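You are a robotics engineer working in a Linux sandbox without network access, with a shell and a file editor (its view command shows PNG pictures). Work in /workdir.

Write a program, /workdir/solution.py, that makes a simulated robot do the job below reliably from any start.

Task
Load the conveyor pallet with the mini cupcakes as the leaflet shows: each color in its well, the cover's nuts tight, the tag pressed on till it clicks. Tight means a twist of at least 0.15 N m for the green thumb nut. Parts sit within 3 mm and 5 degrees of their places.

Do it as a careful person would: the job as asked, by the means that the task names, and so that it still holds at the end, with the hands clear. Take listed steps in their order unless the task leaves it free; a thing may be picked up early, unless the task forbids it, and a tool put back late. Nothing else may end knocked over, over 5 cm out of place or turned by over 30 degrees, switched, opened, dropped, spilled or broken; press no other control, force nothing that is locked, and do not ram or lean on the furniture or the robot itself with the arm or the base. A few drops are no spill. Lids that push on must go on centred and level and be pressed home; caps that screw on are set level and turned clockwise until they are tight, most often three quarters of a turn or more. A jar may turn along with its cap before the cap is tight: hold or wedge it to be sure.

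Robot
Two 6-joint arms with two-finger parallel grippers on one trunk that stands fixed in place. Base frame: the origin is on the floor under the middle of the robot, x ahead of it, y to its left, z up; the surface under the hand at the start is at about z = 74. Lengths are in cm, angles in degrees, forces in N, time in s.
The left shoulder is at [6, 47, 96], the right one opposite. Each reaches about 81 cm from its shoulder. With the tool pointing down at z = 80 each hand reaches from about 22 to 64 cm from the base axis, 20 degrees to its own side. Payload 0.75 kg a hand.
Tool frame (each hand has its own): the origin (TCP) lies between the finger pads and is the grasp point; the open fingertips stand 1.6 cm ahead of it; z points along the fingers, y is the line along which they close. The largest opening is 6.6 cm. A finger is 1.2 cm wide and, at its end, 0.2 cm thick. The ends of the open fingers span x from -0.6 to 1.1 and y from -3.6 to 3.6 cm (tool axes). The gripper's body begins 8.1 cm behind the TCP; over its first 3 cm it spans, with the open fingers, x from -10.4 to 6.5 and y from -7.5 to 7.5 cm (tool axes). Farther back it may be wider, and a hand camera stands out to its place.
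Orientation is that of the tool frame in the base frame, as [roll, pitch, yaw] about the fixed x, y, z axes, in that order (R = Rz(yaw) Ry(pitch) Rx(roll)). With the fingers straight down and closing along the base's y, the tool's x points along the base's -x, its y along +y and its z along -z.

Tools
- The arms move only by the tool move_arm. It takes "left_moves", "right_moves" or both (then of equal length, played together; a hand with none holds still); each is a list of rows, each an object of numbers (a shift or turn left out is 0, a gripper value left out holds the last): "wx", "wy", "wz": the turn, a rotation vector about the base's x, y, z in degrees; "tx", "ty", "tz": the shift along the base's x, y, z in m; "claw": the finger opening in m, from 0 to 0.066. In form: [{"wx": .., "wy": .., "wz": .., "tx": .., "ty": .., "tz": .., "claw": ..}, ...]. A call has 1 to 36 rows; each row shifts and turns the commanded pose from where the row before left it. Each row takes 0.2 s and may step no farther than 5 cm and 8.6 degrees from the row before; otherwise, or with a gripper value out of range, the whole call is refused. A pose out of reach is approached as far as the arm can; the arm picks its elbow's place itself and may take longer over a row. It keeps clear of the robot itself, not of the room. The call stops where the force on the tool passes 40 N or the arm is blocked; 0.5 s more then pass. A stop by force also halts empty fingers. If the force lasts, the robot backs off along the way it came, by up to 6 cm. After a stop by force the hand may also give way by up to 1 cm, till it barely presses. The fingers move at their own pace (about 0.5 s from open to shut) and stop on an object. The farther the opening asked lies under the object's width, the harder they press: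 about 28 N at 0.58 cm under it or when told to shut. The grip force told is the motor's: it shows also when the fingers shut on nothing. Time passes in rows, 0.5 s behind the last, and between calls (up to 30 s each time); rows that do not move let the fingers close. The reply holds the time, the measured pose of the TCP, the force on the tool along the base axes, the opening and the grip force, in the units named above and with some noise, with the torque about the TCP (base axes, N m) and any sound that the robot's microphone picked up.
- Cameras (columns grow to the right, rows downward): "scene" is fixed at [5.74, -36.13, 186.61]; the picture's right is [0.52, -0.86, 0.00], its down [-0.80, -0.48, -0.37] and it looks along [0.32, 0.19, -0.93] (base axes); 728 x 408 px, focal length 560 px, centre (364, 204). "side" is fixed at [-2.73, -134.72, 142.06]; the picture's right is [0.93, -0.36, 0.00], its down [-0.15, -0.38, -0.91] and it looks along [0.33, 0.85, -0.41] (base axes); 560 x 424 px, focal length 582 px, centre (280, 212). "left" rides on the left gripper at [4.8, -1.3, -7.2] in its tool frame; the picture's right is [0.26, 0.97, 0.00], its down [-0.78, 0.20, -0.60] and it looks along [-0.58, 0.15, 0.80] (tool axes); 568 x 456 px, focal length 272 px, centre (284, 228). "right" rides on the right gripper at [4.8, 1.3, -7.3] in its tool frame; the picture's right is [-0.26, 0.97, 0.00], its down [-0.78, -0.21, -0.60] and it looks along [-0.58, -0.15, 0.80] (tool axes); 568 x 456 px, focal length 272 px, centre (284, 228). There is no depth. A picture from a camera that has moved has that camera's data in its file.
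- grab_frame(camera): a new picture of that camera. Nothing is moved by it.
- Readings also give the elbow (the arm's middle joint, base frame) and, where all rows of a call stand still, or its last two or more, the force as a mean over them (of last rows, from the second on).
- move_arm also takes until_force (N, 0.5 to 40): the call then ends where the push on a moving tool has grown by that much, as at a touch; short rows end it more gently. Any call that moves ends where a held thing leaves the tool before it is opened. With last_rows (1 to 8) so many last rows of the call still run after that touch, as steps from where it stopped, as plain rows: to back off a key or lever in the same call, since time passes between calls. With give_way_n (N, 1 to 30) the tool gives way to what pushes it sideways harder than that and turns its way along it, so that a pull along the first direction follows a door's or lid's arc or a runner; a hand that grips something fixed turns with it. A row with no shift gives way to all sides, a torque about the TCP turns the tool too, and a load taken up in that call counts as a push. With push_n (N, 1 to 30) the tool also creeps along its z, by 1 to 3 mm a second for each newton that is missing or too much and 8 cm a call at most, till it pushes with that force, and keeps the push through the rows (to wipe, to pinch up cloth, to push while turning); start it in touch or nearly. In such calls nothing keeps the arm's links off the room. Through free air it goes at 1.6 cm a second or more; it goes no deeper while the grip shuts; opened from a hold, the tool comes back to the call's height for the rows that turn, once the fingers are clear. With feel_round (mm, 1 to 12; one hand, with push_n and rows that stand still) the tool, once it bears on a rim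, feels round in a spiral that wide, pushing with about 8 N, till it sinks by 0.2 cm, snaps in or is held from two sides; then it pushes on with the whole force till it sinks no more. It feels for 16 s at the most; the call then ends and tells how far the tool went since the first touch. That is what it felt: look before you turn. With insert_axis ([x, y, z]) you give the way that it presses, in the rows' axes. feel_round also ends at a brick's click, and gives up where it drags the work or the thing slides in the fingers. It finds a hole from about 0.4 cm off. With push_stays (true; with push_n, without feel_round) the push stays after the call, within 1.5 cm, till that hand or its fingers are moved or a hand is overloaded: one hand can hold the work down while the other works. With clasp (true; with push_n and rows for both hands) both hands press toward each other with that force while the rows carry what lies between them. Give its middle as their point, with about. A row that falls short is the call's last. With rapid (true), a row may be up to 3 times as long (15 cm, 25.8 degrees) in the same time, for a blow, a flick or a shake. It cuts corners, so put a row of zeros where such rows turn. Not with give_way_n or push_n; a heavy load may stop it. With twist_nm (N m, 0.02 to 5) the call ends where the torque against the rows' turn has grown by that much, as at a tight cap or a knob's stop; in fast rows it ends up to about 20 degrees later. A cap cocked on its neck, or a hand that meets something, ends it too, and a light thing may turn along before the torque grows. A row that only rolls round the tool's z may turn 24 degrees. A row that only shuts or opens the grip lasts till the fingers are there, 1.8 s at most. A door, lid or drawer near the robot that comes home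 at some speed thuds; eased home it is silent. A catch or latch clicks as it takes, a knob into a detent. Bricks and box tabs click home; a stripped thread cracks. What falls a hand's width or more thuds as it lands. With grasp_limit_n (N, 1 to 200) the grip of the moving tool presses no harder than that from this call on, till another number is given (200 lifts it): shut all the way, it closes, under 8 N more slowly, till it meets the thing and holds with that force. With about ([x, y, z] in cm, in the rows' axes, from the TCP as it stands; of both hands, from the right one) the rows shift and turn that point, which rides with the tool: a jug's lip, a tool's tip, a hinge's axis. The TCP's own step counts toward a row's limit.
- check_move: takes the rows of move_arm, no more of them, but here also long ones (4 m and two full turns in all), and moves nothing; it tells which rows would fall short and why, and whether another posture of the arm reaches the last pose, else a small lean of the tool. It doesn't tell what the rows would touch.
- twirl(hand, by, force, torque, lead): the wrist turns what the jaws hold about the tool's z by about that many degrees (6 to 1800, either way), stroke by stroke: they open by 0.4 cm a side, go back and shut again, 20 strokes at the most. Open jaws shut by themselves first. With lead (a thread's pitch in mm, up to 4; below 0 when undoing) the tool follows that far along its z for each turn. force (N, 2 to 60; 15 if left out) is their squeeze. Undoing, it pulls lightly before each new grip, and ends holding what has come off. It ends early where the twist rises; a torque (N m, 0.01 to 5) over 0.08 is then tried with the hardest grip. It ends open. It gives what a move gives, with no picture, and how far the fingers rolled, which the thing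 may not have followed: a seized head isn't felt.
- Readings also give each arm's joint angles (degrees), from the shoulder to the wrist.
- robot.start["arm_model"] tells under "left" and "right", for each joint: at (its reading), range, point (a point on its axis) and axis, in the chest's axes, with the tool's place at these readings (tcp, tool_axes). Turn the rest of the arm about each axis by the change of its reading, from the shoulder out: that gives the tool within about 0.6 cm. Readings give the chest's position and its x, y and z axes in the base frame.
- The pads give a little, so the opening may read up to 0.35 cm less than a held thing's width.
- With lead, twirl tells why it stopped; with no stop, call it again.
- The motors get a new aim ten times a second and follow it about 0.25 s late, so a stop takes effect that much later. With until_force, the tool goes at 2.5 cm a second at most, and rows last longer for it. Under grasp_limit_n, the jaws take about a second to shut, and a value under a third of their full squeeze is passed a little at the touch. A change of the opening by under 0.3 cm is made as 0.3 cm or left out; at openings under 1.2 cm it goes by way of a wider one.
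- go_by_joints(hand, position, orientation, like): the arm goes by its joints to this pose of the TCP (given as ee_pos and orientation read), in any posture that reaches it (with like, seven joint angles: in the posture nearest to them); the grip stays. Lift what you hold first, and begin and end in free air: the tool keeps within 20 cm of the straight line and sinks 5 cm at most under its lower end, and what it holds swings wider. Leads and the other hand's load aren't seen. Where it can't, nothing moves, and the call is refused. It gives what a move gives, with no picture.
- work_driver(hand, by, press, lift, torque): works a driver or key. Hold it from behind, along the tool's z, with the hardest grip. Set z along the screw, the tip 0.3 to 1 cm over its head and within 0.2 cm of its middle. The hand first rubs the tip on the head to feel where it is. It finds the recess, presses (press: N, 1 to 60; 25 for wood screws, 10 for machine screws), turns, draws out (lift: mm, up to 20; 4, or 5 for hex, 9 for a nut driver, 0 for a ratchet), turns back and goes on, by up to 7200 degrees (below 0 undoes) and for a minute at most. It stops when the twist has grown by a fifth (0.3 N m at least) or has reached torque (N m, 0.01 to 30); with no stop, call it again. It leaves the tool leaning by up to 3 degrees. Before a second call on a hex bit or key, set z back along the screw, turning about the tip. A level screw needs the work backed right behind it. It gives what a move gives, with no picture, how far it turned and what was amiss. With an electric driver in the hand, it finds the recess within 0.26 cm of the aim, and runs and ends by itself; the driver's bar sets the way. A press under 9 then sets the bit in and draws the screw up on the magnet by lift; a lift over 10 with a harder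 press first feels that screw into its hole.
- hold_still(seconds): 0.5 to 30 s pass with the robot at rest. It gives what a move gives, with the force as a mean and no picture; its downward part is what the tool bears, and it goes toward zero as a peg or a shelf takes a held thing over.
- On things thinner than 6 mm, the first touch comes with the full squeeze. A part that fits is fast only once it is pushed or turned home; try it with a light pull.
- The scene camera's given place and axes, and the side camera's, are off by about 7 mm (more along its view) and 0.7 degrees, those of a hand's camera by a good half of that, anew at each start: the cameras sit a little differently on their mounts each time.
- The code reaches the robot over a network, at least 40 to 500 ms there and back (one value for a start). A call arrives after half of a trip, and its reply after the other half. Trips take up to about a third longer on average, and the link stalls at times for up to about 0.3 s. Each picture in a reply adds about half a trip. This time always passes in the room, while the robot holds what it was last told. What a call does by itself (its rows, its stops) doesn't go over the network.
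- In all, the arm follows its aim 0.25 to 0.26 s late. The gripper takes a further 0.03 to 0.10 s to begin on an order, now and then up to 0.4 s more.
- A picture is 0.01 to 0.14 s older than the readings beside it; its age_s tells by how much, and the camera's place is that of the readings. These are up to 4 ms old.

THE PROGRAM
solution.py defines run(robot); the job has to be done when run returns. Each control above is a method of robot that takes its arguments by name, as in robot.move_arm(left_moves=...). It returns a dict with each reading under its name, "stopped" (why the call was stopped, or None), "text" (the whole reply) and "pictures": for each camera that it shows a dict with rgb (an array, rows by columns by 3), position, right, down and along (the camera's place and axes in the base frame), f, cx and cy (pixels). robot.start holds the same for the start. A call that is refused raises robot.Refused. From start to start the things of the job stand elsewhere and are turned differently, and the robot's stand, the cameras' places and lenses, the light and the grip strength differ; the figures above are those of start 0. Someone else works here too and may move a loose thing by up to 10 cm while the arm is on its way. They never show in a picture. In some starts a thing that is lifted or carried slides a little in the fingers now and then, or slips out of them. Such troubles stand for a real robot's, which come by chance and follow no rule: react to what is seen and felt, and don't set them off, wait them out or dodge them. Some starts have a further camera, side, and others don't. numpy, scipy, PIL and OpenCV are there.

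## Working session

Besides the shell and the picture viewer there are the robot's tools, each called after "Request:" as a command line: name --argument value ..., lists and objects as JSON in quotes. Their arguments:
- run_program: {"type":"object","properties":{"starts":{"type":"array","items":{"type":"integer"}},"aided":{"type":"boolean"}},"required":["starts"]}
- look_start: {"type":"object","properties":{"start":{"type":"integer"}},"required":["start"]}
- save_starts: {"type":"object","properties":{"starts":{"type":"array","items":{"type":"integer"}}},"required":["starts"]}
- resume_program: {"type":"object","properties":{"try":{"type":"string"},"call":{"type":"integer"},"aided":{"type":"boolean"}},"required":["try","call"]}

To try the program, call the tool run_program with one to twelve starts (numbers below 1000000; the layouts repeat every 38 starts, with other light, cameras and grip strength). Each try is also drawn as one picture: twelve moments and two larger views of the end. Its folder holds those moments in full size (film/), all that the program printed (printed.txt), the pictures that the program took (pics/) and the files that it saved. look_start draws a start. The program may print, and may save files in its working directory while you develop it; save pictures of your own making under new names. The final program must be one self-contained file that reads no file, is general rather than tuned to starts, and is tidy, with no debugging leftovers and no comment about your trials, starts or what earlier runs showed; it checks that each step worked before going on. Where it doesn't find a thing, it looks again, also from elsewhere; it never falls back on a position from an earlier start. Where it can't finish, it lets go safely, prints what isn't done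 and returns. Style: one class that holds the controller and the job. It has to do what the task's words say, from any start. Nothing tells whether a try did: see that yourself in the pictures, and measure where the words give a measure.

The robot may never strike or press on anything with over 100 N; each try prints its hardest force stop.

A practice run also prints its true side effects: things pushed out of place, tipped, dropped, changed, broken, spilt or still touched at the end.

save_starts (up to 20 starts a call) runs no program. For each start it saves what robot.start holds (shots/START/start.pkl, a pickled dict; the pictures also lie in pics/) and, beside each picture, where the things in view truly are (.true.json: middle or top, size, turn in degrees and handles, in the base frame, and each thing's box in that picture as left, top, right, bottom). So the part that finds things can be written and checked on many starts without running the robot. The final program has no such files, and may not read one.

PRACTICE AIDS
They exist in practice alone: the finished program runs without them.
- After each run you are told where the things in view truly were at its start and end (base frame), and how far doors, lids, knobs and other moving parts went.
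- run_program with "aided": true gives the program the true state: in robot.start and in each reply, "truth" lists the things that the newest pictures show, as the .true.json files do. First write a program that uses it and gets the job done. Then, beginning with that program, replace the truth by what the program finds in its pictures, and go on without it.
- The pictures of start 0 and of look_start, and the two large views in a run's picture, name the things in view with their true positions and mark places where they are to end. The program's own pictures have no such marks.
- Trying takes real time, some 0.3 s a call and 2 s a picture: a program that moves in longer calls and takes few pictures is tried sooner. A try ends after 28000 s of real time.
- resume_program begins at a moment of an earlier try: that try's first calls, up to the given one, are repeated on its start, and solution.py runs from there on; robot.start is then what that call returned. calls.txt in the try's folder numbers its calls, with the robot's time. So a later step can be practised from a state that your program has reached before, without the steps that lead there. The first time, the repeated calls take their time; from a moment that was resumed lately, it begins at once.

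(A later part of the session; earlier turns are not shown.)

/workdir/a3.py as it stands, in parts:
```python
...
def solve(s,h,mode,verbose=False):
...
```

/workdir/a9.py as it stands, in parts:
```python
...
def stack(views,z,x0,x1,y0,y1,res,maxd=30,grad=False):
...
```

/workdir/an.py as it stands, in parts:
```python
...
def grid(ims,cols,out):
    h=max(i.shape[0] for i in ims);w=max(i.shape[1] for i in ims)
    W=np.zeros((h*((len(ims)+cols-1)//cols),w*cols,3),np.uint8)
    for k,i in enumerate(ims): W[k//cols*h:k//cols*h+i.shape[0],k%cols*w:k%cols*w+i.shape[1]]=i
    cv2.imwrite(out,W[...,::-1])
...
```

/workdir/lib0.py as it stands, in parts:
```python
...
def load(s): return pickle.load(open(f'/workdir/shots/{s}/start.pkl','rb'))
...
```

```bash
cd /workdir && cat > src/10_head.py <<'E'
"""Loads the conveyor pallet with mini cupcakes, as its leaflet shows.

Lengths are in cm and angles in radians unless a name says otherwise. A pose is a 4 x 4 matrix.
"""
from types import SimpleNamespace

import cv2
import numpy as np
from scipy.spatial.transform import Rotation

inv, norm, rad = np.linalg.inv, np.linalg.norm, np.radians

TABLE = 74.0
HANDS = ("left", "right")
SIDE = {"left": 1.0, "right": -1.0}
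SHOULDER = {hand: np.array([6.0, 47.0 * SIDE[hand], 96.0]) for hand in HANDS}
UPPER_ARM, FOREARM, HAND_LENGTH = np.array([6.0, 0.0, 30.0]), 30.0, 20.0
REACH = 59.6                      # shoulder to wrist, with the elbow still a little bent
OPEN = 6.6
DOWN = np.diag([-1.0, 1.0, -1.0])
UP = np.array([0.0, 0.0, 1.0])

E
cat > src/20_geom.py <<'E'

# ---------------------------------------------------------------- geometry

def rot(vector):
    return cv2.Rodrigues(np.asarray(vector, float))[0]


def rot_z(angle):
    return rot([0.0, 0.0, angle])


def rot_vector(matrix):
    return Rotation.from_matrix(matrix[:3, :3]).as_rotvec()


def frame(place=(0, 0, 0), turn=np.eye(3)):
    pose = np.eye(4)
    pose[:3, :3], pose[:3, 3] = turn, place
    return pose


def upright(place, yaw=0.0):
    return frame(place, rot_z(yaw))


def yaw_of(pose):
    return np.arctan2(pose[1, 0], pose[0, 0])


def wrap(angle, period=2 * np.pi):
    return (angle + period / 2) % period - period / 2


def apply(pose, points):
    return np.asarray(points, float) @ pose[:3, :3].T + pose[:3, 3]


def raised(pose, by):
    return frame(UP * by) @ pose


def nudge(step):
    return frame(step[:3], rot(step[3:]))


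def twists(pose):
    """Maps a small step in the pose's own axes to a twist about the base frame's origin."""
    turn = pose[:3, :3]
    return np.block([[turn, np.cross(pose[:3, 3], turn.T).T], [np.zeros((3, 3)), turn]])


def tool_pose(place, heading, lean=0.0):
    """Fingers down, the camera behind them as seen along the heading, the tips leaning ahead."""
    return frame(place, rot_z(heading) @ rot([0.0, -lean, 0.0]) @ DOWN)


def bearing(hand, place):
    offset = np.asarray(place)[:2] - SHOULDER[hand][:2]
    return np.arctan2(offset[1], offset[0])


# ---------------------------------------------------------------- kinematics

def forward(hand, joints):
    """The tool's pose, and each joint's axis and a point on it."""
    pose, axes, points = frame(SHOULDER[hand]), [], []
    links = (0 * UP, UPPER_ARM, 0 * UP, FOREARM * UP, 0 * UP, HAND_LENGTH * UP)
    for angle, axis, link in zip(joints, (2, 1, 1, 2, 1, 2), links):
        axes.append(pose[:3, axis])
        points.append(pose[:3, 3])
        pose = pose @ frame(turn=rot(angle * np.eye(3)[axis])) @ frame(link)
    return pose, np.array(axes), np.array(points)


def wrist_of(pose):
    return pose[:3, 3] - HAND_LENGTH * pose[:3, 2]


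def inverse(hand, pose):
    offset = wrist_of(pose) - SHOULDER[hand]
    upper, crook = norm(UPPER_ARM), np.arctan2(UPPER_ARM[0], UPPER_ARM[2])
    bend = np.arccos(np.clip((offset @ offset - upper ** 2 - FOREARM ** 2) / (2 * upper * FOREARM), -1, 1))
    swing = np.arctan2(offset[1], offset[0])
    lift = (np.arctan2(norm(offset[:2]), offset[2]) - crook
            - np.arctan2(FOREARM * np.sin(bend), upper + FOREARM * np.cos(bend)))
    rest = (rot_z(swing) @ rot([0.0, lift + bend + crook, 0.0])).T @ pose[:3, :3]
    return np.array([swing, lift, bend + crook, np.arctan2(rest[1, 2], rest[0, 2]),
                     np.arccos(np.clip(rest[2, 2], -1, 1)), np.arctan2(rest[2, 1], -rest[2, 0])])


def reachable(hand, pose, spare=0.0):
    if not 22 < norm(wrist_of(pose) - SHOULDER[hand]) < REACH - spare:
        return False
    joints = np.degrees(inverse(hand, pose))
    return joints[1] < 66 and abs(joints[3]) < 100 and 12 < joints[4] < 120 and abs(joints[5]) < 165


def jacobian(hand, joints):
    """The TCP's shift and turn for each joint."""
    pose, axes, points = forward(hand, joints)
    return np.vstack([np.cross(axes, pose[:3, 3] - points).T, axes.T])


def pose_error(goal, pose):
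    return np.r_[goal[:3, 3] - pose[:3, 3], rot_vector(goal[:3, :3] @ pose[:3, :3].T)]


def gravity_torques(hand, joints):
    """Rough torques of the arm's own weight on its joints, in N m."""
    pose, axes, points = forward(hand, joints)
    masses = (((points[1] + points[2]) / 2, 2), ((points[2] + points[4]) / 2, 4),
              (0.55 * points[4] + 0.45 * pose[:3, 3], 6))
    torques = np.zeros(6)
    for centre, count in masses:
        torques[:count] += (axes[:count] * np.cross(centre - points[:count], -0.09 * UP)).sum(1)
    return torques


def read_joints(hand, reply):
    """The joint angles, refined by the finer reading of the tool's pose."""
    mirror = -SIDE[hand]
    joints = rad(np.delete(reply[hand + "_joint angles"], 2)) * [mirror, 1, 1, mirror, 1, mirror]
    read = frame(reply[hand + "_ee_pos"],
                 Rotation.from_euler("xyz", reply[hand + "_orientation"], degrees=True).as_matrix())
    weight = 1 / np.r_[[0.01] * 3, [0.0006] * 3]
    rows = np.vstack([weight[:, None] * jacobian(hand, joints), np.eye(6) / 0.0006])
    wanted = np.r_[weight * pose_error(read, forward(hand, joints)[0]), np.zeros(6)]
    return joints + np.linalg.lstsq(rows, wanted, rcond=None)[0]


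def path_between(hand, start, goal, step):
    """Poses from start to goal, eased at both ends; the hand turns the way that its wrist can."""
    def angles(pose):
        heading, pitch, roll = Rotation.from_matrix(pose[:3, :3] @ DOWN).as_euler("ZYX")
        swing = bearing(hand, wrist_of(pose))
        return np.array([swing + wrap(heading - swing), pitch, roll])
    first, turn = angles(start), angles(goal) - angles(start)
    shift = goal[:3, 3] - start[:3, 3]
    count = int(np.ceil(1.25 * max(norm(shift) / step, norm(turn) / rad(2.0 * step + 0.5), 0.1)))
    pace = np.minimum(np.minimum(np.arange(count) + 1, count - np.arange(count)), max(1, count // 5))
    poses = []
    for part in np.cumsum(pace) / pace.sum():
        pose = frame(start[:3, 3] + part * shift,
                     Rotation.from_euler("ZYX", first + part * turn).as_matrix() @ DOWN)
        offset = wrist_of(pose) - SHOULDER[hand]
        widest = np.sqrt((REACH + 0.4) ** 2 - offset[2] ** 2)
        pose[:2, 3] -= offset[:2] * max(0.0, 1 - widest / norm(offset[:2]))
        poses.append(pose)
    return poses

E
cat > src/30_vision.py <<'E'

# ---------------------------------------------------------------- pictures

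def project(picture, points):
    """Pixels of points given in the camera's axes."""
    depth = np.maximum(points[..., 2:], 0.5)
    return picture["f"] * points[..., :2] / depth + [picture["cx"] - 0.5, picture["cy"] - 0.5]


def sample(image, pixels):
    pixels = np.asarray(pixels, np.float32)
    return cv2.remap(image, pixels[..., 0], pixels[..., 1], cv2.INTER_LINEAR, borderMode=cv2.BORDER_REPLICATE)


def tint(rgb, name):
    """One plane of a picture in which things of the named colour stand out, on a like scale for all."""
    red, green, blue = np.moveaxis(np.asarray(rgb, np.float32), -1, 0)
    level = red + green + blue + 45
    if name == "light":
        return np.sqrt(level / 810)
    return {"blue": 1.5 * (blue - red), "green": 2 * green - red - blue, "orange": 1.2 * (red - blue),
            "red": 2 * red - green - blue}[name] / level


def ring(x, y, radius, count=None):
    count = count or max(12, int(radius * 16))
    angles = 2 * np.pi * np.arange(count) / count
    return np.stack([x + radius * np.cos(angles), y + radius * np.sin(angles)], 1)


def rounded(corners, step=0.4):
    """The outline of a polygon whose corners are given as x, y and radius, counter-clockwise."""
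    corners = np.array(corners, float)
    points = []
    for before, (*corner, radius), after in zip(np.roll(corners, 1, 0), corners, np.roll(corners, -1, 0)):
        back, ahead = [(other[:2] - corner) / norm(other[:2] - corner) for other in (before, after)]
        for angle in np.linspace(0, np.pi / 2, 5 if radius else 1):
            points.append(corner + radius * (back * (1 - np.sin(angle)) + ahead * (1 - np.cos(angle))))
    return np.concatenate([np.linspace(a, b, int(np.ceil(norm(b - a) / step)), endpoint=False)
                           for a, b in zip(points, points[1:] + points[:1])])


def flat_edge(outline, z):
    """The middles and the lengthwise steps of a closed outline; the thing lies to the left of each step."""
    steps = np.roll(outline, -1, 0) - outline
    return np.c_[outline + steps / 2, np.full(len(steps), z)], np.c_[steps, np.zeros(len(steps))]


def plate_edge(outline, low, high, eye):
    """The silhouette of a plate: its lower edge where the side faces the eye, else its upper edge."""
    points, steps = flat_edge(outline, high)
    points[(np.cross(steps, UP) * (eye - points)).sum(1) > 0, 2] = low
    return points, steps


def round_edge(profile, eye, x=0.0, y=0.0):
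    """The silhouette of a convex body of revolution, given as pairs of radius and height."""
    points = np.concatenate([np.c_[ring(x, y, radius, 32), np.full(32, z)] for radius, z in profile])
    along = points.mean(0) - eye
    across = np.cross(along, [0.6, 0.8, 0.01])
    axes = np.array([v / norm(v) for v in (across, np.cross(along, across), along)])
    seen = (points - eye) @ axes.T
    order = cv2.convexHull((1000 * seen[:, :2] / seen[:, 2:]).astype(np.float32), clockwise=True, returnPoints=False)
    hull = points[order[:, 0]]
    hull = np.concatenate([np.linspace(a, b, int(np.ceil(norm(b - a) / 0.3)), endpoint=False)
                           for a, b in zip(hull, np.roll(hull, -1, 0))])
    steps = np.roll(hull, -1, 0) - hull
    return hull + steps / 2, steps

E
cat > t1.py <<'E'
exec(open('src/10_head.py').read()+open('src/20_geom.py').read()+open('src/30_vision.py').read())
import pickle
np.set_printoptions(suppress=True,precision=3,linewidth=200)
log,moves,st=pickle.load(open(f'runs/005_start0/log.pkl','rb'))
for h,c,r in moves[::9]:
    q=read_joints(h,r); M=forward(h,q)[0]
    print(h,np.degrees(q),np.degrees(inverse(h,M)-q).round(3),M[:3,3]-r[h+'_ee_pos'],reachable(h,M))
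X,D=round_edge([(1,0),(1,1)],np.array([0,0,20.]))
print(np.cross(X,D)[:3])
print(rounded([(1,1,.5),(-1,1,.5),(-1,-1,0),(1,-1,0)]))
E
python3 t1.py
```

```text
left [ -5.994 -31.41  129.327  -0.541  81.822  -6.208] [-0. -0.  0.  0.  0. -0.] [ 0.006 -0.    -0.   ] True
right [34.483 19.305 75.136 -0.098 85.443 34.246] [-0. -0.  0.  0.  0.  0.] [ 0.02   0.01  -0.003] True
right [ 42.603  36.929  49.185   1.428  96.139 -35.775] [ 0.  0.  0. -0. -0.  0.] [ 0.005  0.001 -0.009] True
right [25.801 31.07  77.331  5.275 72.125 50.628] [ 0. -0.  0.  0. -0.  0.] [ 0.01   0.002 -0.003] True
right [34.056 13.297 89.412 -8.613 73.568 40.76 ] [-0.  0. -0. -0.  0.  0.] [ 0.014  0.006 -0.011] True
right [ -9.032  22.006  91.404   5.959  60.314 -51.599] [0. 0. 0. 0. 0. 0.] [ 0.014  0.002 -0.007] True
left [-51.681  54.716  12.988  -0.089 112.357 -51.608] [-0. -0.  0.  0. -0. -0.] [ 0.008 -0.011 -0.007] False
left [-35.783  14.737  80.322 -24.286  75.125  37.793] [ 0. -0.  0.  0.  0.  0.] [ 0.01  -0.01  -0.002] True
left [-47.721   4.895  87.714   5.346  67.333 -30.115] [-0. -0.  0.  0. -0. -0.] [ 0.014 -0.012 -0.004] True
left [-66.701  14.369  72.3    22.648  84.431 -62.443] [ 0.  0. -0. -0.  0.  0.] [ 0.008 -0.002 -0.001] True
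left [  5.153  -2.847  97.426  -3.33   77.723 -44.923] [ 0.  0. -0.  0.  0. -0.] [ 0.011  0.01  -0.001] True
[[-0.195 -0.019  0.195]
 [-0.188 -0.057  0.195]
 [-0.173 -0.092  0.195]]
[[ 1.     0.5  ]
 [ 0.962  0.691]
 [ 0.854  0.854]
 [ 0.691  0.962]
 [ 0.5    1.   ]
 [ 0.167  1.   ]
 [-0.167  1.   ]
 [-0.5    1.   ]
 [-0.691  0.962]
 [-0.854  0.854]
 [-0.962  0.691]
 [-1.     0.5  ]
 [-1.     0.125]
 [-1.    -0.25 ]
 [-1.    -0.625]
 [-1.    -1.   ]
 [-0.6   -1.   ]
 [-0.2   -1.   ]
 [ 0.2   -1.   ]
 [ 0.6   -1.   ]
 [ 1.    -1.   ]
 [ 1.    -0.625]
 [ 1.    -0.25 ]
 [ 1.     0.125]]
```

```bash
cd /workdir && cat > b1.py <<'E'
from an import *
log,moves,st=pickle.load(open('runs/005_start0/log.pkl','rb'))
fs=[(c,p,r) for c,t,p,r in log if t=='f']
print([(c,r['right_grip_width']) for c,p,r in fs])
ims=[]
for i in (1,3,4,6):
    im=(255*(fs[i][1]['rgb']/255.)**.5).astype(np.uint8)[130:].copy()
    im=cv2.resize(im,None,fx=1.5,fy=1.5,interpolation=cv2.INTER_CUBIC)
    for x in range(0,568,50): cv2.line(im,(int(x*1.5),0),(int(x*1.5),8),(255,0,0)); cv2.putText(im,str(x),(int(x*1.5)-10,20),0,.4,(255,0,0))
    for y in range(150,456,50): cv2.line(im,(0,int((y-130)*1.5)),(8,int((y-130)*1.5)),(255,0,0)); cv2.putText(im,str(y),(10,int((y-130)*1.5)+4),0,.4,(255,0,0))
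    ims.append(im)
grid(ims,2,'v/a.png')
E
python3 b1.py
```

```text
[('right', 6.59), ('right', 4.99), ('right', 4.0), ('right', 2.59), ('right', 1.22), ('right', 0.0), ('right', 6.59), ('left', 6.59), ('left', 6.59), ('left', 6.59), ('left', 6.59), ('left', 6.59), ('left', 6.59), ('left', 6.59)]
```

View /workdir/v/a.png

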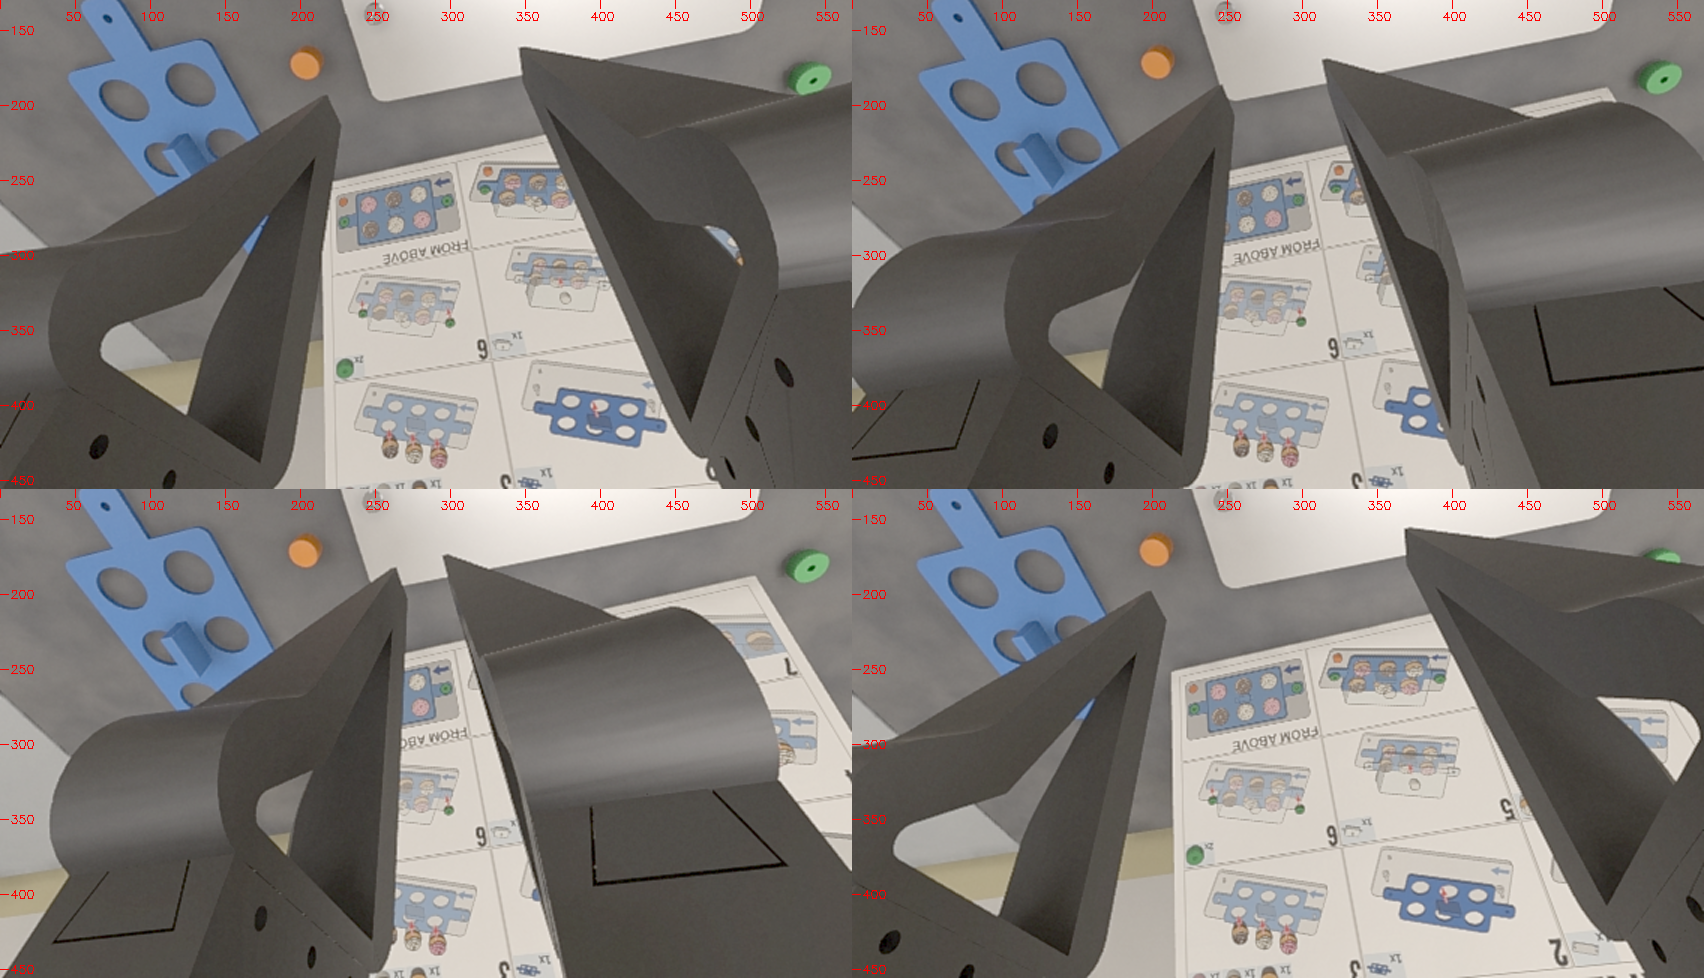

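```bash
cd /workdir && cat > src/40_parts.py <<'E'

# ---------------------------------------------------------------- the parts
# A part's frame lies in the middle of its underside. A solid is an upright prism with round corners:
# x, y, half length, half width, corner radius, bottom, top.

PALLET_TOP = 1.0
STUDS = ((13.7, 0.0), (-13.7, 0.0))
PIN = (13.8, -5.6)
ARROW = rounded([(-15.4, -5.77, 0), (-12.97, -5.77, 0), (-12.97, -6.68, 0), (-11.0, -5.2, 0),
                 (-12.97, -3.72, 0), (-12.97, -4.6, 0), (-15.4, -4.6, 0)])
PALLET_OUTLINE = rounded([(16, 7.8, 1.2), (-16, 7.8, 1.2), (-16, -7.8, 1.2), (16, -7.8, 1.2)])
HALF_PLATE = [(10.3, -7, 0.9), (10.3, -1.7, 0), (15.4, -1.7, 1.0), (15.4, 1.7, 1.0), (10.3, 1.7, 0), (10.3, 7, 0.9)]
PLATE_OUTLINE = rounded(HALF_PLATE + [(-x, -y, radius) for x, y, radius in HALF_PLATE])
WELLS = [(x, y) for y in (3.4, -3.4) for x in (-6.8, 0, 6.8)]
SOLIDS = {
    "pallet": [(0, 0, 16, 7.8, 1.2, 0, 1.0)] + [(x, y, 0.4, 0.4, 0.4, 1, 3.8) for x, y in STUDS],
    "nest": [(0, 0, 10.3, 7, 0.9, 0, 0.4), (0, 0, 15.4, 1.7, 1, 0, 0.4), (0, 0, 2.5, 0.6, 0.1, 0, 3.6)],
    "cover": [(0, 0, 10.3, 7, 0.9, 0, 6.4), (0, 0, 15.4, 1.7, 1, 0, 0.4), (0, 0, 1.5, 1.5, 1.5, 6, 7.9)],
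    "cupcake": [(0, 0, 2.25, 2.25, 2.25, 0, 5.5)],
    "nut": [(0, 0, 1.35, 1.35, 1.35, 0, 1.6)],
    "tag": [(0, 0, 1.2, 1.2, 1.2, 0, 1.8)],
}


def distance_to(solids, points):
    """How far each point lies outside the solids; below zero inside."""
    nearest = np.full(points.shape[:-1], np.inf)
    for x, y, half_x, half_y, radius, low, high in solids:
        flat = np.abs(points[..., :2] - (x, y)) - (half_x - radius, half_y - radius)
        side = norm(np.maximum(flat, 0), axis=-1) + np.minimum(flat.max(-1), 0) - radius
        over = np.abs(points[..., 2] - (low + high) / 2) - (high - low) / 2
        outside = np.hypot(np.maximum(side, 0), np.maximum(over, 0))
        nearest = np.minimum(nearest, outside + np.minimum(np.maximum(side, over), 0))
    return nearest


def edges_of(kind, eye):
    """A part's edges as seen from the eye: for each the tint that is high inside it, points and steps."""
    if kind == "pallet":
        return [("light", *flat_edge(PALLET_OUTLINE, PALLET_TOP)), ("light", *flat_edge(ARROW[::-1], PALLET_TOP))]
    if kind == "nest":
        holes = [ring(x, y, 2.15) for x, y in WELLS]
        return [("blue", *plate_edge(outline, 0, 0.4, eye)) for outline in [PLATE_OUTLINE] + [h[::-1] for h in holes]]
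    if kind == "nut":
        return [("green", *round_edge([(1.33, 0), (1.33, 1.6)], eye))]
    if kind == "tag":
        return [("orange", *round_edge([(1.2, 0), (1.2, 1.8)], eye))]


def finger_mask(picture, mount, opening):
    """Where a hand's own fingers stand in its picture."""
    mask = np.zeros(picture["rgb"].shape[:2], np.uint8)
    for side in (-1, 1):
        for piece in FINGER_PIECES:
            corners = apply(inv(mount), (piece + [0, opening / 2, 0]) * [1, side, 1])
            cv2.fillConvexPoly(mask, cv2.convexHull(project(picture, corners).round().astype(np.int32)), 1)
    return cv2.dilate(mask, np.ones((9, 9), np.uint8))


FINGER_PIECES = [np.array([(x, y, z) for x, z in ((0.6, 1.6), (-0.4, 1.6)) for y in (0, 0.2) ]
                          + [(x, y, -5.0) for x in (2.3, -2.6) for y in (0, 3.0)]),
                 np.array([(x, y, z) for x, z in ((2.5, -3.6), (3.1, -4.3), (3.1, -6.0), (-2.6, -6.0)) for y in (0, 2.6)])]

E
cat > src/45_fit.py <<'E'

def fit_edges(picture, kind, pose, doubt, hidden):
    """Fits a part's edges to the picture, from its expected pose in the camera's axes and that pose's
    covariance. Gives the fitted pose, what the edges tell about it, and how much of them was found."""
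    height, width = picture["rgb"].shape[:2]
    planes = {}

    def visible_edges(pose):
        parts = edges_of(kind, inv(pose)[:3, 3])
        names = np.concatenate([[name] * len(points) for name, points, _ in parts])
        points, steps = (np.concatenate([part[k] for part in parts]) for k in (1, 2))
        seen = apply(pose, points)
        pixels = project(picture, seen)
        keep = (seen[:, 2] > 2) & (np.abs(pixels - [width / 2, height / 2]) < [width / 2 - 4, height / 2 - 4]).all(1)
        keep[keep] = ~hidden(points[keep], pixels[keep], pose)
        names, points, steps, seen, pixels = (a[keep] for a in (names, points, steps, seen, pixels))
        along = project(picture, apply(pose, points + steps / 2)) - project(picture, apply(pose, points - steps / 2))
        length = norm(along, axis=1) + 1e-9
        lens = np.concatenate([np.broadcast_to(np.eye(2), (len(seen), 2, 2)), -seen[:, :2, None] / seen[:, 2:, None]], 2)
        shift = picture["f"] / seen[:, 2:, None] * lens @ pose[:3, :3]
        for name in set(names) - set(planes):
            planes[name] = tint(picture["rgb"], name)
        return SimpleNamespace(names=names, pixels=pixels, length=length, along=along / length[:, None],
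                               out=along[:, ::-1] * [-1, 1] / length[:, None],
                               slope=np.concatenate([shift, np.cross(points[:, None], shift)], 2))

    def read(images, edge, pixels):
        values = np.zeros(pixels.shape[:-1], np.float32)
        for name in set(edge.names):
            values[edge.names == name] = sample(images[name], pixels[edge.names == name])
        return values

    def spread_of(edge, doubt):
        return np.sqrt(np.einsum("nai,ij,naj->n", edge.slope, doubt, edge.slope).mean())

    edge = visible_edges(pose)
    if len(edge.names) < 8:
        return None
    expected, step, cloud = pose, np.zeros(6), doubt
    chance = np.random.default_rng(0)
    for _ in range(5):
        spread = spread_of(edge, cloud)
        if spread < 1.5:
            break
        blur = np.clip(spread / 5, 1.0, 4.0)
        soft = {name: cv2.GaussianBlur(plane, (0, 0), blur) for name, plane in planes.items()}
        tries = step + chance.multivariate_normal(np.zeros(6), 1.5 * cloud, 3000, check_valid="ignore")
        pixels = edge.pixels[:, None] + (edge.slope @ tries.T).transpose(0, 2, 1)
        reach = 1.3 * blur * edge.out[:, None]
        drop = np.clip(read(soft, edge, pixels - reach) - read(soft, edge, pixels + reach), -0.05, 0.15)
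        score = np.sqrt(edge.length) @ drop
        best = tries[np.argsort(-score)[:12]]
        step, cloud = best[:3].mean(0), 0.5 * np.cov(best.T) + 0.06 * cloud
    pose = expected @ nudge(step)
    firmness = inv(doubt + 1e-10 * np.eye(6))
    for radius in (7, 5, 3, 3, 2.5):
        edge = visible_edges(pose)
        if len(edge.names) < 8:
            return None
        offsets = np.arange(-radius - 1, radius + 1.1, 0.5)
        across = edge.pixels[:, None] + offsets[:, None] * edge.out[:, None]
        profile = sum(read(planes, edge, across + k * edge.along[:, None]) for k in (-1, 0, 1)) / 3
        drop, offsets = profile[:, :-4] - profile[:, 4:], offsets[2:-2]
        peak = np.clip(np.argmax(drop * np.exp(-0.5 * (offsets / radius) ** 2), 1), 1, len(offsets) - 2)
        before, strength, after = (drop[np.arange(len(peak)), peak + k] for k in (-1, 0, 1))
        miss = offsets[peak] + 0.5 * np.clip(0.5 * (before - after) / np.minimum(before - 2 * strength + after, -1e-6), -1, 1)
        found = strength > 0.025
        share = np.minimum(edge.length, 8) / max(8, np.minimum(edge.length, 8).sum() / 40)
        rows = np.c_[np.einsum("na,nai->ni", edge.out, edge.slope), np.ones(len(miss))]
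        off = own_step(expected, pose)
        scale, step = max(0.5, radius / 4), np.zeros(7)
        for _ in range(3):
            weight = found * share / (scale ** 2 + (miss - rows @ step) ** 2)
            info, pull = rows.T @ (weight[:, None] * rows), rows.T @ (weight * miss)
            info[6, 6] += 0.4 ** -2
            step = np.linalg.solve(info + np.pad(firmness, (0, 1)), pull - np.r_[firmness @ off, 0])
        fitted, pose = pose, pose @ nudge(step[:6])
    good = found & (np.abs(miss - rows @ step) < 1.2)
    return SimpleNamespace(pose=fitted, info=info[:6, :6] - np.outer(info[6, :6], info[6, :6]) / info[6, 6],
                           pull=pull[:6] - info[6, :6] * pull[6] / info[6, 6], surprise=off @ firmness @ off,
                           length=edge.length @ good, part=edge.length @ good / edge.length.sum(),
                           edge=edge, miss=miss - rows @ step, good=good, bias=step[6])


def own_step(start, goal):
    """The small step, in the start's own axes, that leads to the goal."""
    between = inv(start) @ goal
    return np.r_[between[:3, 3], rot_vector(between)]

E
cat > src/50_core.py <<'E'

# ---------------------------------------------------------------- the controller and the job

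class PalletLoader:
    """Keeps one estimate of the arms' errors and of where all things are, and does the job with it."""

    def __init__(self, robot):
        self.robot, self.reply = robot, robot.start
        self.state, self.doubt = np.zeros(0), np.zeros((0, 0))
        self.arms, self.cameras, self.things = {}, {}, []
        for hand in HANDS:
            joints = read_joints(hand, robot.start)
            tool = forward(hand, joints)[0]
            errors = self.add_state(rad(np.r_[DRIFT, [2.0] * 6, 0, 0.1, 0.15, 0.6, 0.6, 0, 0, 0, 0, 0.3, 0.3, 0]))
            self.arms[hand] = SimpleNamespace(joints=joints, command=tool, errors=errors, claw=OPEN,
                                              lag=np.c_[LAG_MIDDLE, LAG_WIDTH],
                                              lag_doubt=np.tile(np.diag(rad([0.5, 0.2]) ** 2), (6, 1, 1)))
            self.cameras[hand] = self.add_thing("camera", inv(tool) @ self.camera_pose(robot.start["pictures"][hand]),
                                                np.r_[0.3, 0.3, 0.5, rad([0.5] * 3)], hand)
        for name in set(robot.start["pictures"]) - set(HANDS):
            self.cameras[name] = self.add_thing("camera", self.camera_pose(robot.start["pictures"][name]),
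                                                np.r_[0.7, 0.7, 1.2, rad([0.7] * 3)])

    # ------------------------------------------------------------ the estimate

    @staticmethod
    def camera_pose(picture):
        axes = np.stack([picture["right"], picture["down"], picture["along"]], 1)
        return frame(picture["position"], Rotation.from_matrix(axes).as_matrix())

    def add_state(self, spread):
        at = slice(len(self.state), len(self.state) + len(spread))
        self.state, self.doubt = np.pad(self.state, (0, len(spread))), np.pad(self.doubt, (0, len(spread)))
        self.doubt[at, at] = np.diag(np.square(spread))
        return at

    def add_thing(self, kind, base, spread, parent=None, colour=None):
        return SimpleNamespace(kind=kind, colour=colour, parent=parent, base=base, at=self.add_state(spread))

    def joint_errors(self, hand, joints):
        """How a joint's true angle hangs on the arm's errors: drift, offset, sag and play."""
        torques = gravity_torques(hand, joints)
        return np.hstack([np.eye(6), np.eye(6), np.diag(torques), np.diag(np.tanh(torques / 0.05))])

    def locate(self, what):
        """The pose of a hand's tool or of a thing, and its twist for each number of the state."""
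        slope = np.zeros((6, len(self.state)))
        if what is None:
            return np.eye(4), slope
        if isinstance(what, str):
            arm = self.arms[what]
            errors = self.joint_errors(what, arm.joints)
            pose, axes, points = forward(what, arm.joints + errors @ self.state[arm.errors])
            slope[:, arm.errors] = np.vstack([np.cross(points, axes).T, axes.T]) @ errors
            return pose, slope
        pose, slope = self.locate(what.parent)
        pose = pose @ what.base @ nudge(self.state[what.at])
        slope[:, what.at] = twists(pose)
        return pose, slope

    def pose(self, what):
        return self.locate(what)[0]

    def relation(self, thing, other):
        """The thing's pose in the other's axes, and its step in its own axes for each number of the state."""
        (pose, slope), (other_pose, other_slope) = self.locate(thing), self.locate(other)
        return inv(other_pose) @ pose, inv(twists(pose)) @ (slope - other_slope)

    def attach(self, thing, parent, spread, base=None):
        """From now on the thing rides with the parent: where it is, or anew at the given base."""
        pose, slope = self.relation(thing, parent)
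        change = np.eye(len(self.state))
        change[thing.at] = slope if base is None else 0
        self.doubt = change @ self.doubt @ change.T
        thing.parent, thing.base = parent, pose if base is None else base
        self.state[thing.at] = 0
        self.loosen(thing, spread)

    def loosen(self, thing, spread):
        self.doubt[thing.at, thing.at] += np.diag(np.square(spread))

    def take_readings(self, reply):
        self.reply = reply
        for hand, arm in self.arms.items():
            joints = read_joints(hand, reply)
            kept = np.exp(-norm(joints - arm.joints) / rad(40))
            arm.joints = joints
            drift = slice(arm.errors.start, arm.errors.start + 6)
            self.state[drift] *= kept
            self.doubt[drift] *= kept
            self.doubt[:, drift] *= kept
            self.doubt[drift, drift] += (1 - kept ** 2) * np.diag(rad(DRIFT) ** 2)
        return reply

    def opening(self, hand):
        return self.reply[hand + "_grip_width"]

    # ------------------------------------------------------------ looking

    def grab(self, camera):
        return self.robot.grab_frame(camera=camera)["pictures"][camera]

    def look(self, camera, things, picture=None):
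        """Corrects the estimate by one picture. Gives the fit of each thing, None where it isn't seen."""
        picture = picture or self.grab(camera)
        return [self.observe(camera, picture, thing) for thing in things]

    def observe(self, camera, picture, thing):
        lens = self.cameras[camera]
        mask = np.zeros(picture["rgb"].shape[:2], np.uint8)
        if camera in HANDS:
            mask = finger_mask(picture, self.relation(lens, camera)[0], self.opening(camera))
        eye_pose = self.pose(lens)
        others = [(SOLIDS[other.kind], inv(self.pose(other))) for other in self.things
                  if other is not thing and other.kind != "cover"]

        def hidden(points, pixels, pose):
            starts = apply(eye_pose @ pose, points)
            rays = eye_pose[:3, 3] - starts
            rays = starts[:, None] + rays[:, None] / norm(rays, axis=1)[:, None, None] * np.geomspace(0.5, 12, 24)[:, None]
            blocked = mask[tuple(pixels.round().astype(int).T[::-1])] > 0
            for solids, into in others:
                blocked |= (distance_to(solids, apply(into, rays)) < 0.1).any(1)
            return blocked

        pose, slope = self.relation(thing, lens)
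        carry = inv(twists(pose))
        noise = carry @ np.diag(np.r_[[0.01] * 3, rad([0.03] * 3)] ** 2) @ carry.T
        fit = fit_edges(picture, thing.kind, pose, slope @ self.doubt @ slope.T + noise, hidden)
        self.last_fit = fit
        if fit is None or fit.part < 0.55 or fit.surprise > 30:
            return None
        before = self.state.copy()
        for _ in range(3):
            pose, slope = self.relation(thing, lens)
            spread = slope @ self.doubt @ slope.T + noise
            gain = self.doubt @ slope.T @ inv(np.eye(6) + fit.info @ spread)
            self.state = before + gain @ (fit.pull - fit.info @ (own_step(fit.pose, pose) + slope @ (before - self.state)))
        self.doubt -= gain @ fit.info @ slope @ self.doubt
        self.doubt = (self.doubt + self.doubt.T) / 2
        return fit

    # ------------------------------------------------------------ moving

    def joints_for(self, hand, pose):
        """The joint readings at which the tool truly has this pose."""
        joints = inverse(hand, pose)
        return joints - self.joint_errors(hand, joints) @ self.state[self.arms[hand].errors]

    def send(self, hand, commands, **options):
        """Plays commanded poses as rows."""
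        arm = self.arms[hand]
        rows = []
        for command in commands:
            step = pose_error(command, arm.command)
            count = int(np.ceil(max(norm(step[:3]) / 4.9, norm(step[3:]) / rad(8.5), 0.5)))
            values = np.r_[step[:3] / 100, np.degrees(step[3:])] / count
            rows += [dict(zip(("tx", "ty", "tz", "wx", "wy", "wz"), values.tolist()))] * count
            arm.command = command
        for first in range(0, len(rows), 36):
            reply = self.take_readings(self.robot.move_arm(**{hand + "_moves": rows[first:first + 36]}, **options))
            if reply["stopped"]:
                arm.command = forward(hand, arm.joints + arm.lag[:, 0])[0]
                arm.lag_doubt[:, 0, 0] += rad(1.0) ** 2
                break
        return reply

    def move(self, hand, *goals, step=3.0, free=True, **options):
        """Moves through the goals. Each joint's command leads it by its friction, and lets it rest at the end;
        in free air the lead is learnt from where the joint ends."""
        arm = self.arms[hand]
        poses = [self.pose(hand)]
        for goal in goals:
            poses += path_between(hand, poses[-1], goal, step)
        start, aim, way = arm.joints, arm.joints.copy(), np.zeros(6)
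        shift = arm.joints - self.joints_for(hand, poses[0])
        commands = []
        for pose in poses[1:]:
            joints = self.joints_for(hand, pose) + shift
            due = np.abs(joints - aim) > rad(0.025)
            way[due], aim[due] = np.sign(joints - aim)[due], joints[due]
            commands.append(aim + arm.lag[:, 0] + way * arm.lag[:, 1])
        commands += [commands[-1]] * 2 + [aim + arm.lag[:, 0]]
        reply = self.send(hand, [forward(hand, joints)[0] for joints in commands], **options)
        if free and not reply["stopped"]:
            travel = np.abs(arm.joints - start).max()
            arm.lag_doubt += np.diag([rad(0.03) + 0.01 * travel, rad(0.01) + 0.003 * travel]) ** 2
            for joint in np.flatnonzero(way):
                row, doubt = np.array([1, way[joint]]), arm.lag_doubt[joint]
                gain = doubt @ row / (row @ doubt @ row + rad(0.03) ** 2)
                arm.lag[joint] += gain * (aim - arm.joints)[joint]
                arm.lag_doubt[joint] -= np.outer(gain, row @ doubt)
            arm.lag[:, 1] = np.clip(arm.lag[:, 1], rad(0.05), rad(2.5))
        return reply

    def settle(self, hand, goal, within=0.05, tries=5):
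        for _ in range(tries):
            error = pose_error(goal, self.pose(hand))
            if norm(error[:3]) < within and norm(error[3:]) < within / 15:
                break
            self.move(hand, goal, step=1.0)

    def grip(self, hand, width, **options):
        self.arms[hand].claw = width
        return self.take_readings(self.robot.move_arm(**{hand + "_moves": [{"claw": width / 100}]}, **options))

E
cat >> src/10_head.py <<'E'
DRIFT = np.array([0.06, 0.06, 0.08, 0.15, 0.15, 0.12])     # degrees that a joint's error wanders with the posture
LAG_MIDDLE = rad([0.0, 0.3, -1.0, 0.0, 0.5, 0.0])
LAG_WIDTH = rad([0.3, 0.8, 0.6, 0.3, 0.3, 0.3])

E
cat > exp_base.py <<'E'

import pickle
np.set_printoptions(suppress=True,precision=2,linewidth=200)
KIND={'conveyor pallet':'pallet','nest plate':'nest','clear cover':'cover','green thumb nut':'nut','orange tag':'tag'}
class Lab(PalletLoader):
    def __init__(s,robot):
        s.log=[]; s.tag=''; s.out=open('log.txt','w'); s.truth=robot.start.get('truth')
        super().__init__(robot)
    def from_truth(s,spread=.1):
        for t in s.robot.start['truth']:
            k=KIND.get(t['name'],'cupcake' if 'mini' in t['name'] else None)
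            if k: s.things.append(s.add_thing(k,upright([*t['centre'][:2],TABLE],rad(t['yaw'])),[spread,spread,.005,1e-4,1e-4,rad(1) if k in('pallet','nest','cover') else 1e-3],colour=t['name'].split()[0]))
    def all(s,k): return [t for t in s.things if t.kind==k]
    def say(s,*a): print(*a,file=s.out,flush=True)
    def grab(s,c):
        r=s.robot.grab_frame(camera=c); p=r['pictures'][c]; s.truth=r.get('truth')
        s.log.append(dict(cam=c,tag=s.tag,pic=p,reply={k:v for k,v in s.reply.items() if k!='pictures'},truth=r.get('truth'),
            eye=s.pose(s.cameras[c]),tools={h:s.pose(h) for h in HANDS},things=[(t.kind,t.colour,s.pose(t)) for t in s.things]))
        return p
    def observe(s,c,p,t):
        f=super().observe(c,p,t); l=s.last_fit
        s.say('   see',c,t.kind,'ok ' if f else 'BAD',*(('part %.2f len %d surprise %.1f rms %.2f bias %.2f'%(l.part,l.length,l.surprise,np.std(l.miss[l.good]) if l.good.any() else 0,l.bias),) if l else ()))
        if s.log and s.log[-1]['pic'] is p:
            s.log[-1].setdefault('fits',[]).append((t.kind,f is not None,l and (l.edge.pixels,l.good,l.miss)))
            s.log[-1].update(eye=s.pose(s.cameras[c]),tools={h:s.pose(h) for h in HANDS},things=[(t.kind,t.colour,s.pose(t)) for t in s.things])
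        return f
    def move(s,h,*g,**k):
        r=super().move(h,*g,**k); e=pose_error(g[-1],s.pose(h)); a=s.arms[h]
        s.say('t%.0f'%r['clock'],s.tag,'move',h,g[-1][:3,3],'err',e[:3],np.degrees(e[3:]),'c',np.degrees(a.lag[:,0]),'w',np.degrees(a.lag[:,1]),'F',r[h+'_ft_force'],r['stopped'] or '')
        return r
    def save(s): pickle.dump((s.log,{k:v for k,v in s.robot.start.items()}),open('log.pkl','wb'))
    def view(s,h,target,dist,heading,lean,row=100):
        "tool pose from which the target stands at that distance in the upper middle of the picture"
        R=tool_pose([0,0,0],heading,lean); mount=s.relation(s.cameras[h],h)[0]
        ray=np.array([0,(row-228)/272,1]); ray/=norm(ray)
        return frame(np.asarray(target)-apply(R@mount,ray*dist),R[:3,:3])
E
cat > mk.sh <<'E'
#!/bin/bash
# mk.sh experiment.py  -> solution.py
cat src/*.py exp_base.py $1 > solution.py
E
chmod +x mk.sh
cat > e1.py <<'E'

def run(robot):
    s=Lab(robot); s.from_truth()
    try:
        pal=s.all('pallet')[0]; nest=s.all('nest')[0]; cover=s.all('cover')[0]
        park={h:tool_pose([24,45*SIDE[h],100],0) for h in HANDS}
        for h in HANDS: s.move(h,raised(s.pose(h),2),park[h])
        s.tag='scene'; s.look('scene',[pal,nest])
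        for h in ('right','left'):
            P=s.pose(pal); c=P[:3,3]+[0,0,1]
            ends=[apply(P,[x,-2,1]) for x in (-11,11)]; near=min(ends,key=lambda e:norm(e-SHOULDER[h])); b=bearing(h,near)
            s.tag='cal'
            for tgt,d,hd,ln in [(near,34,b,20),(near,26,b,10),(near,22,b+1.2,0),(near,22,b-1.2,0),(near,26,b,35),(near,20,b+.5,20),(near,20,b-.5,20),(near,20,b,-10)]:
                G=s.view(h,tgt,d,hd,rad(ln))
                if not reachable(h,G) or G[2,3]<84: s.say('skip',G[:3,3]); continue
                s.move(h,G); s.look(h,[pal])
                s.settle(h,G); s.look(h,[pal])
            s.say('state',np.degrees(s.state[s.arms[h].errors]).reshape(4,6),s.state[s.cameras[h].at])
            s.tag='creep'
            G=s.pose(h); s.move(h,raised(G,3)); s.move(h,G); p0=s.pose(h)
            for t in (.5,1,4):
                s.take_readings(robot.hold_still(seconds=t)); s.say('creep',pose_error(s.pose(h),p0)[:3])
            s.tag='steps'
            for d in ([.1,0,0],[0,.1,0],[0,0,.1],[-.2,0,0],[0,-.2,0],[0,0,-.2],[0,0,-1],[0,0,1],[.5,.5,0]):
                G=frame(d)@s.pose(h); s.move(h,G,step=1.); s.settle(h,G)
            s.move(h,raised(s.pose(h),5),park[h])
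        # nest and cover from several sides
        for h,t,z in (('right',nest,0),('left',cover,2)):
            s.tag=t.kind; P=s.pose(t)
            for x in (-10,10):
                tgt=apply(P,[x,0,z]); b=bearing(h,tgt)
                for d,hd,ln in [(24,b,0),(22,b+1.3,10),(22,b-1.3,10),(24,b,35),(24,b+.8,35),(24,b-.8,35)]:
                    G=s.view(h,tgt,d,hd,rad(ln))
                    if not reachable(h,G) or G[2,3]<86: s.say('skip',G[:3,3]); continue
                    s.move(h,G); s.look(h,[pal]+([nest] if h=='right' else []))
            s.move(h,raised(s.pose(h),5),park[h])
    finally: s.save()
E
./mk.sh e1.py; python3 -c "import solution"
```

```text
(no output)
```

Request:
run_program --starts '[0,7]' --aided true

```text
start 0: the program ran to its end; ended at 439 s after 246 calls; force stops 0; side effects: none; picture: runs/008_start0/film.png
truly, at the start (base frame, cm): conveyor pallet middle [46.6, -13.2, 75.9], turned -92.0 degrees; nest plate middle [54.9, -48.5, 75.8], turned -1.0 degrees; pink mini cupcake middle [26.2, -24.6, 76.7], turned 78.0 degrees; white mini cupcake middle [30.4, 8.5, 76.7], turned -110.0 degrees; brown mini cupcake middle [31.6, -7.5, 76.7], turned 3.0 degrees; white mini cupcake middle [26.0, -15.6, 76.7], turned -24.0 degrees; brown mini cupcake middle [24.4, -7.2, 76.7], turned 57.0 degrees; pink mini cupcake middle [39.6, -34.6, 76.7], turned 11.0 degrees; clear cover middle [51.0, 21.6, 77.9], turned -180.0 degrees; green thumb nut middle [50.6, 10.1, 74.8], turned -112.0 degrees; green thumb nut middle [60.9, 7.7, 74.8], turned 64.0 degrees; orange tag middle [48.7, -33.9, 74.9], turned 44.0 degrees; cupcake pallet leaflet middle [71.0, -16.9, 87.3], turned -89.0 degrees
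truly, at the end (base frame, cm): conveyor pallet middle [46.6, -13.2, 75.9], turned -92.0 degrees; nest plate middle [54.9, -48.5, 75.8], turned -1.0 degrees; pink mini cupcake middle [26.2, -24.6, 76.7], turned 78.0 degrees; white mini cupcake middle [30.4, 8.5, 76.7], turned -110.0 degrees; brown mini cupcake middle [31.6, -7.5, 76.7], turned 3.0 degrees; white mini cupcake middle [26.0, -15.6, 76.7], turned -24.0 degrees; brown mini cupcake middle [24.4, -7.2, 76.7], turned 57.0 degrees; pink mini cupcake middle [39.6, -34.6, 76.7], turned 11.0 degrees; clear cover middle [51.0, 21.6, 77.9], turned -180.0 degrees; green thumb nut middle [50.6, 10.1, 74.8], turned -112.0 degrees; green thumb nut middle [60.9, 7.7, 74.8], turned 64.0 degrees; orange tag middle [48.7, -33.9, 74.9], turned 44.0 degrees

start 7: the program ran to its end; ended at 497 s after 273 calls; force stops 0; side effects: none; picture: runs/008_start7/film.png
truly, at the start (base frame, cm): conveyor pallet middle [42.3, -7.8, 75.9], turned -91.0 degrees; nest plate middle [41.0, -51.0, 75.8], turned -68.0 degrees; pink mini cupcake middle [23.6, -5.9, 76.7], turned 102.0 degrees; white mini cupcake middle [26.7, 4.7, 76.7], turned 28.0 degrees; brown mini cupcake middle [26.8, -21.9, 76.7], turned 79.0 degrees; white mini cupcake middle [25.2, -14.0, 76.7], turned -66.0 degrees; brown mini cupcake middle [36.5, 13.8, 76.7], turned 110.0 degrees; pink mini cupcake middle [41.8, -28.8, 76.7], turned 156.0 degrees; clear cover middle [43.3, 33.4, 77.9], turned 14.0 degrees; green thumb nut middle [43.2, 17.4, 74.8], turned -160.0 degrees; green thumb nut middle [53.9, 9.3, 74.8], turned -78.0 degrees; orange tag middle [55.1, -8.6, 74.9], turned 70.0 degrees; cupcake pallet leaflet middle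 [69.6, -11.7, 87.3], turned -87.0 degrees
truly, at the end (base frame, cm): conveyor pallet middle [42.3, -7.8, 75.9], turned -91.0 degrees; nest plate middle [41.0, -51.0, 75.8], turned -68.0 degrees; pink mini cupcake middle [23.6, -5.9, 76.7], turned 102.0 degrees; white mini cupcake middle [26.7, 4.7, 76.7], turned 28.0 degrees; brown mini cupcake middle [26.8, -21.9, 76.7], turned 79.0 degrees; white mini cupcake middle [25.2, -14.0, 76.7], turned -66.0 degrees; brown mini cupcake middle [36.5, 13.8, 76.7], turned 110.0 degrees; pink mini cupcake middle [41.8, -28.8, 76.7], turned 156.0 degrees; clear cover middle [43.3, 33.4, 77.9], turned 14.0 degrees; green thumb nut middle [43.2, 17.4, 74.8], turned -160.0 degrees; green thumb nut middle [53.9, 9.3, 74.8], turned -78.0 degrees; orange tag middle [55.1, -8.6, 74.9], turned 70.0 degrees
```

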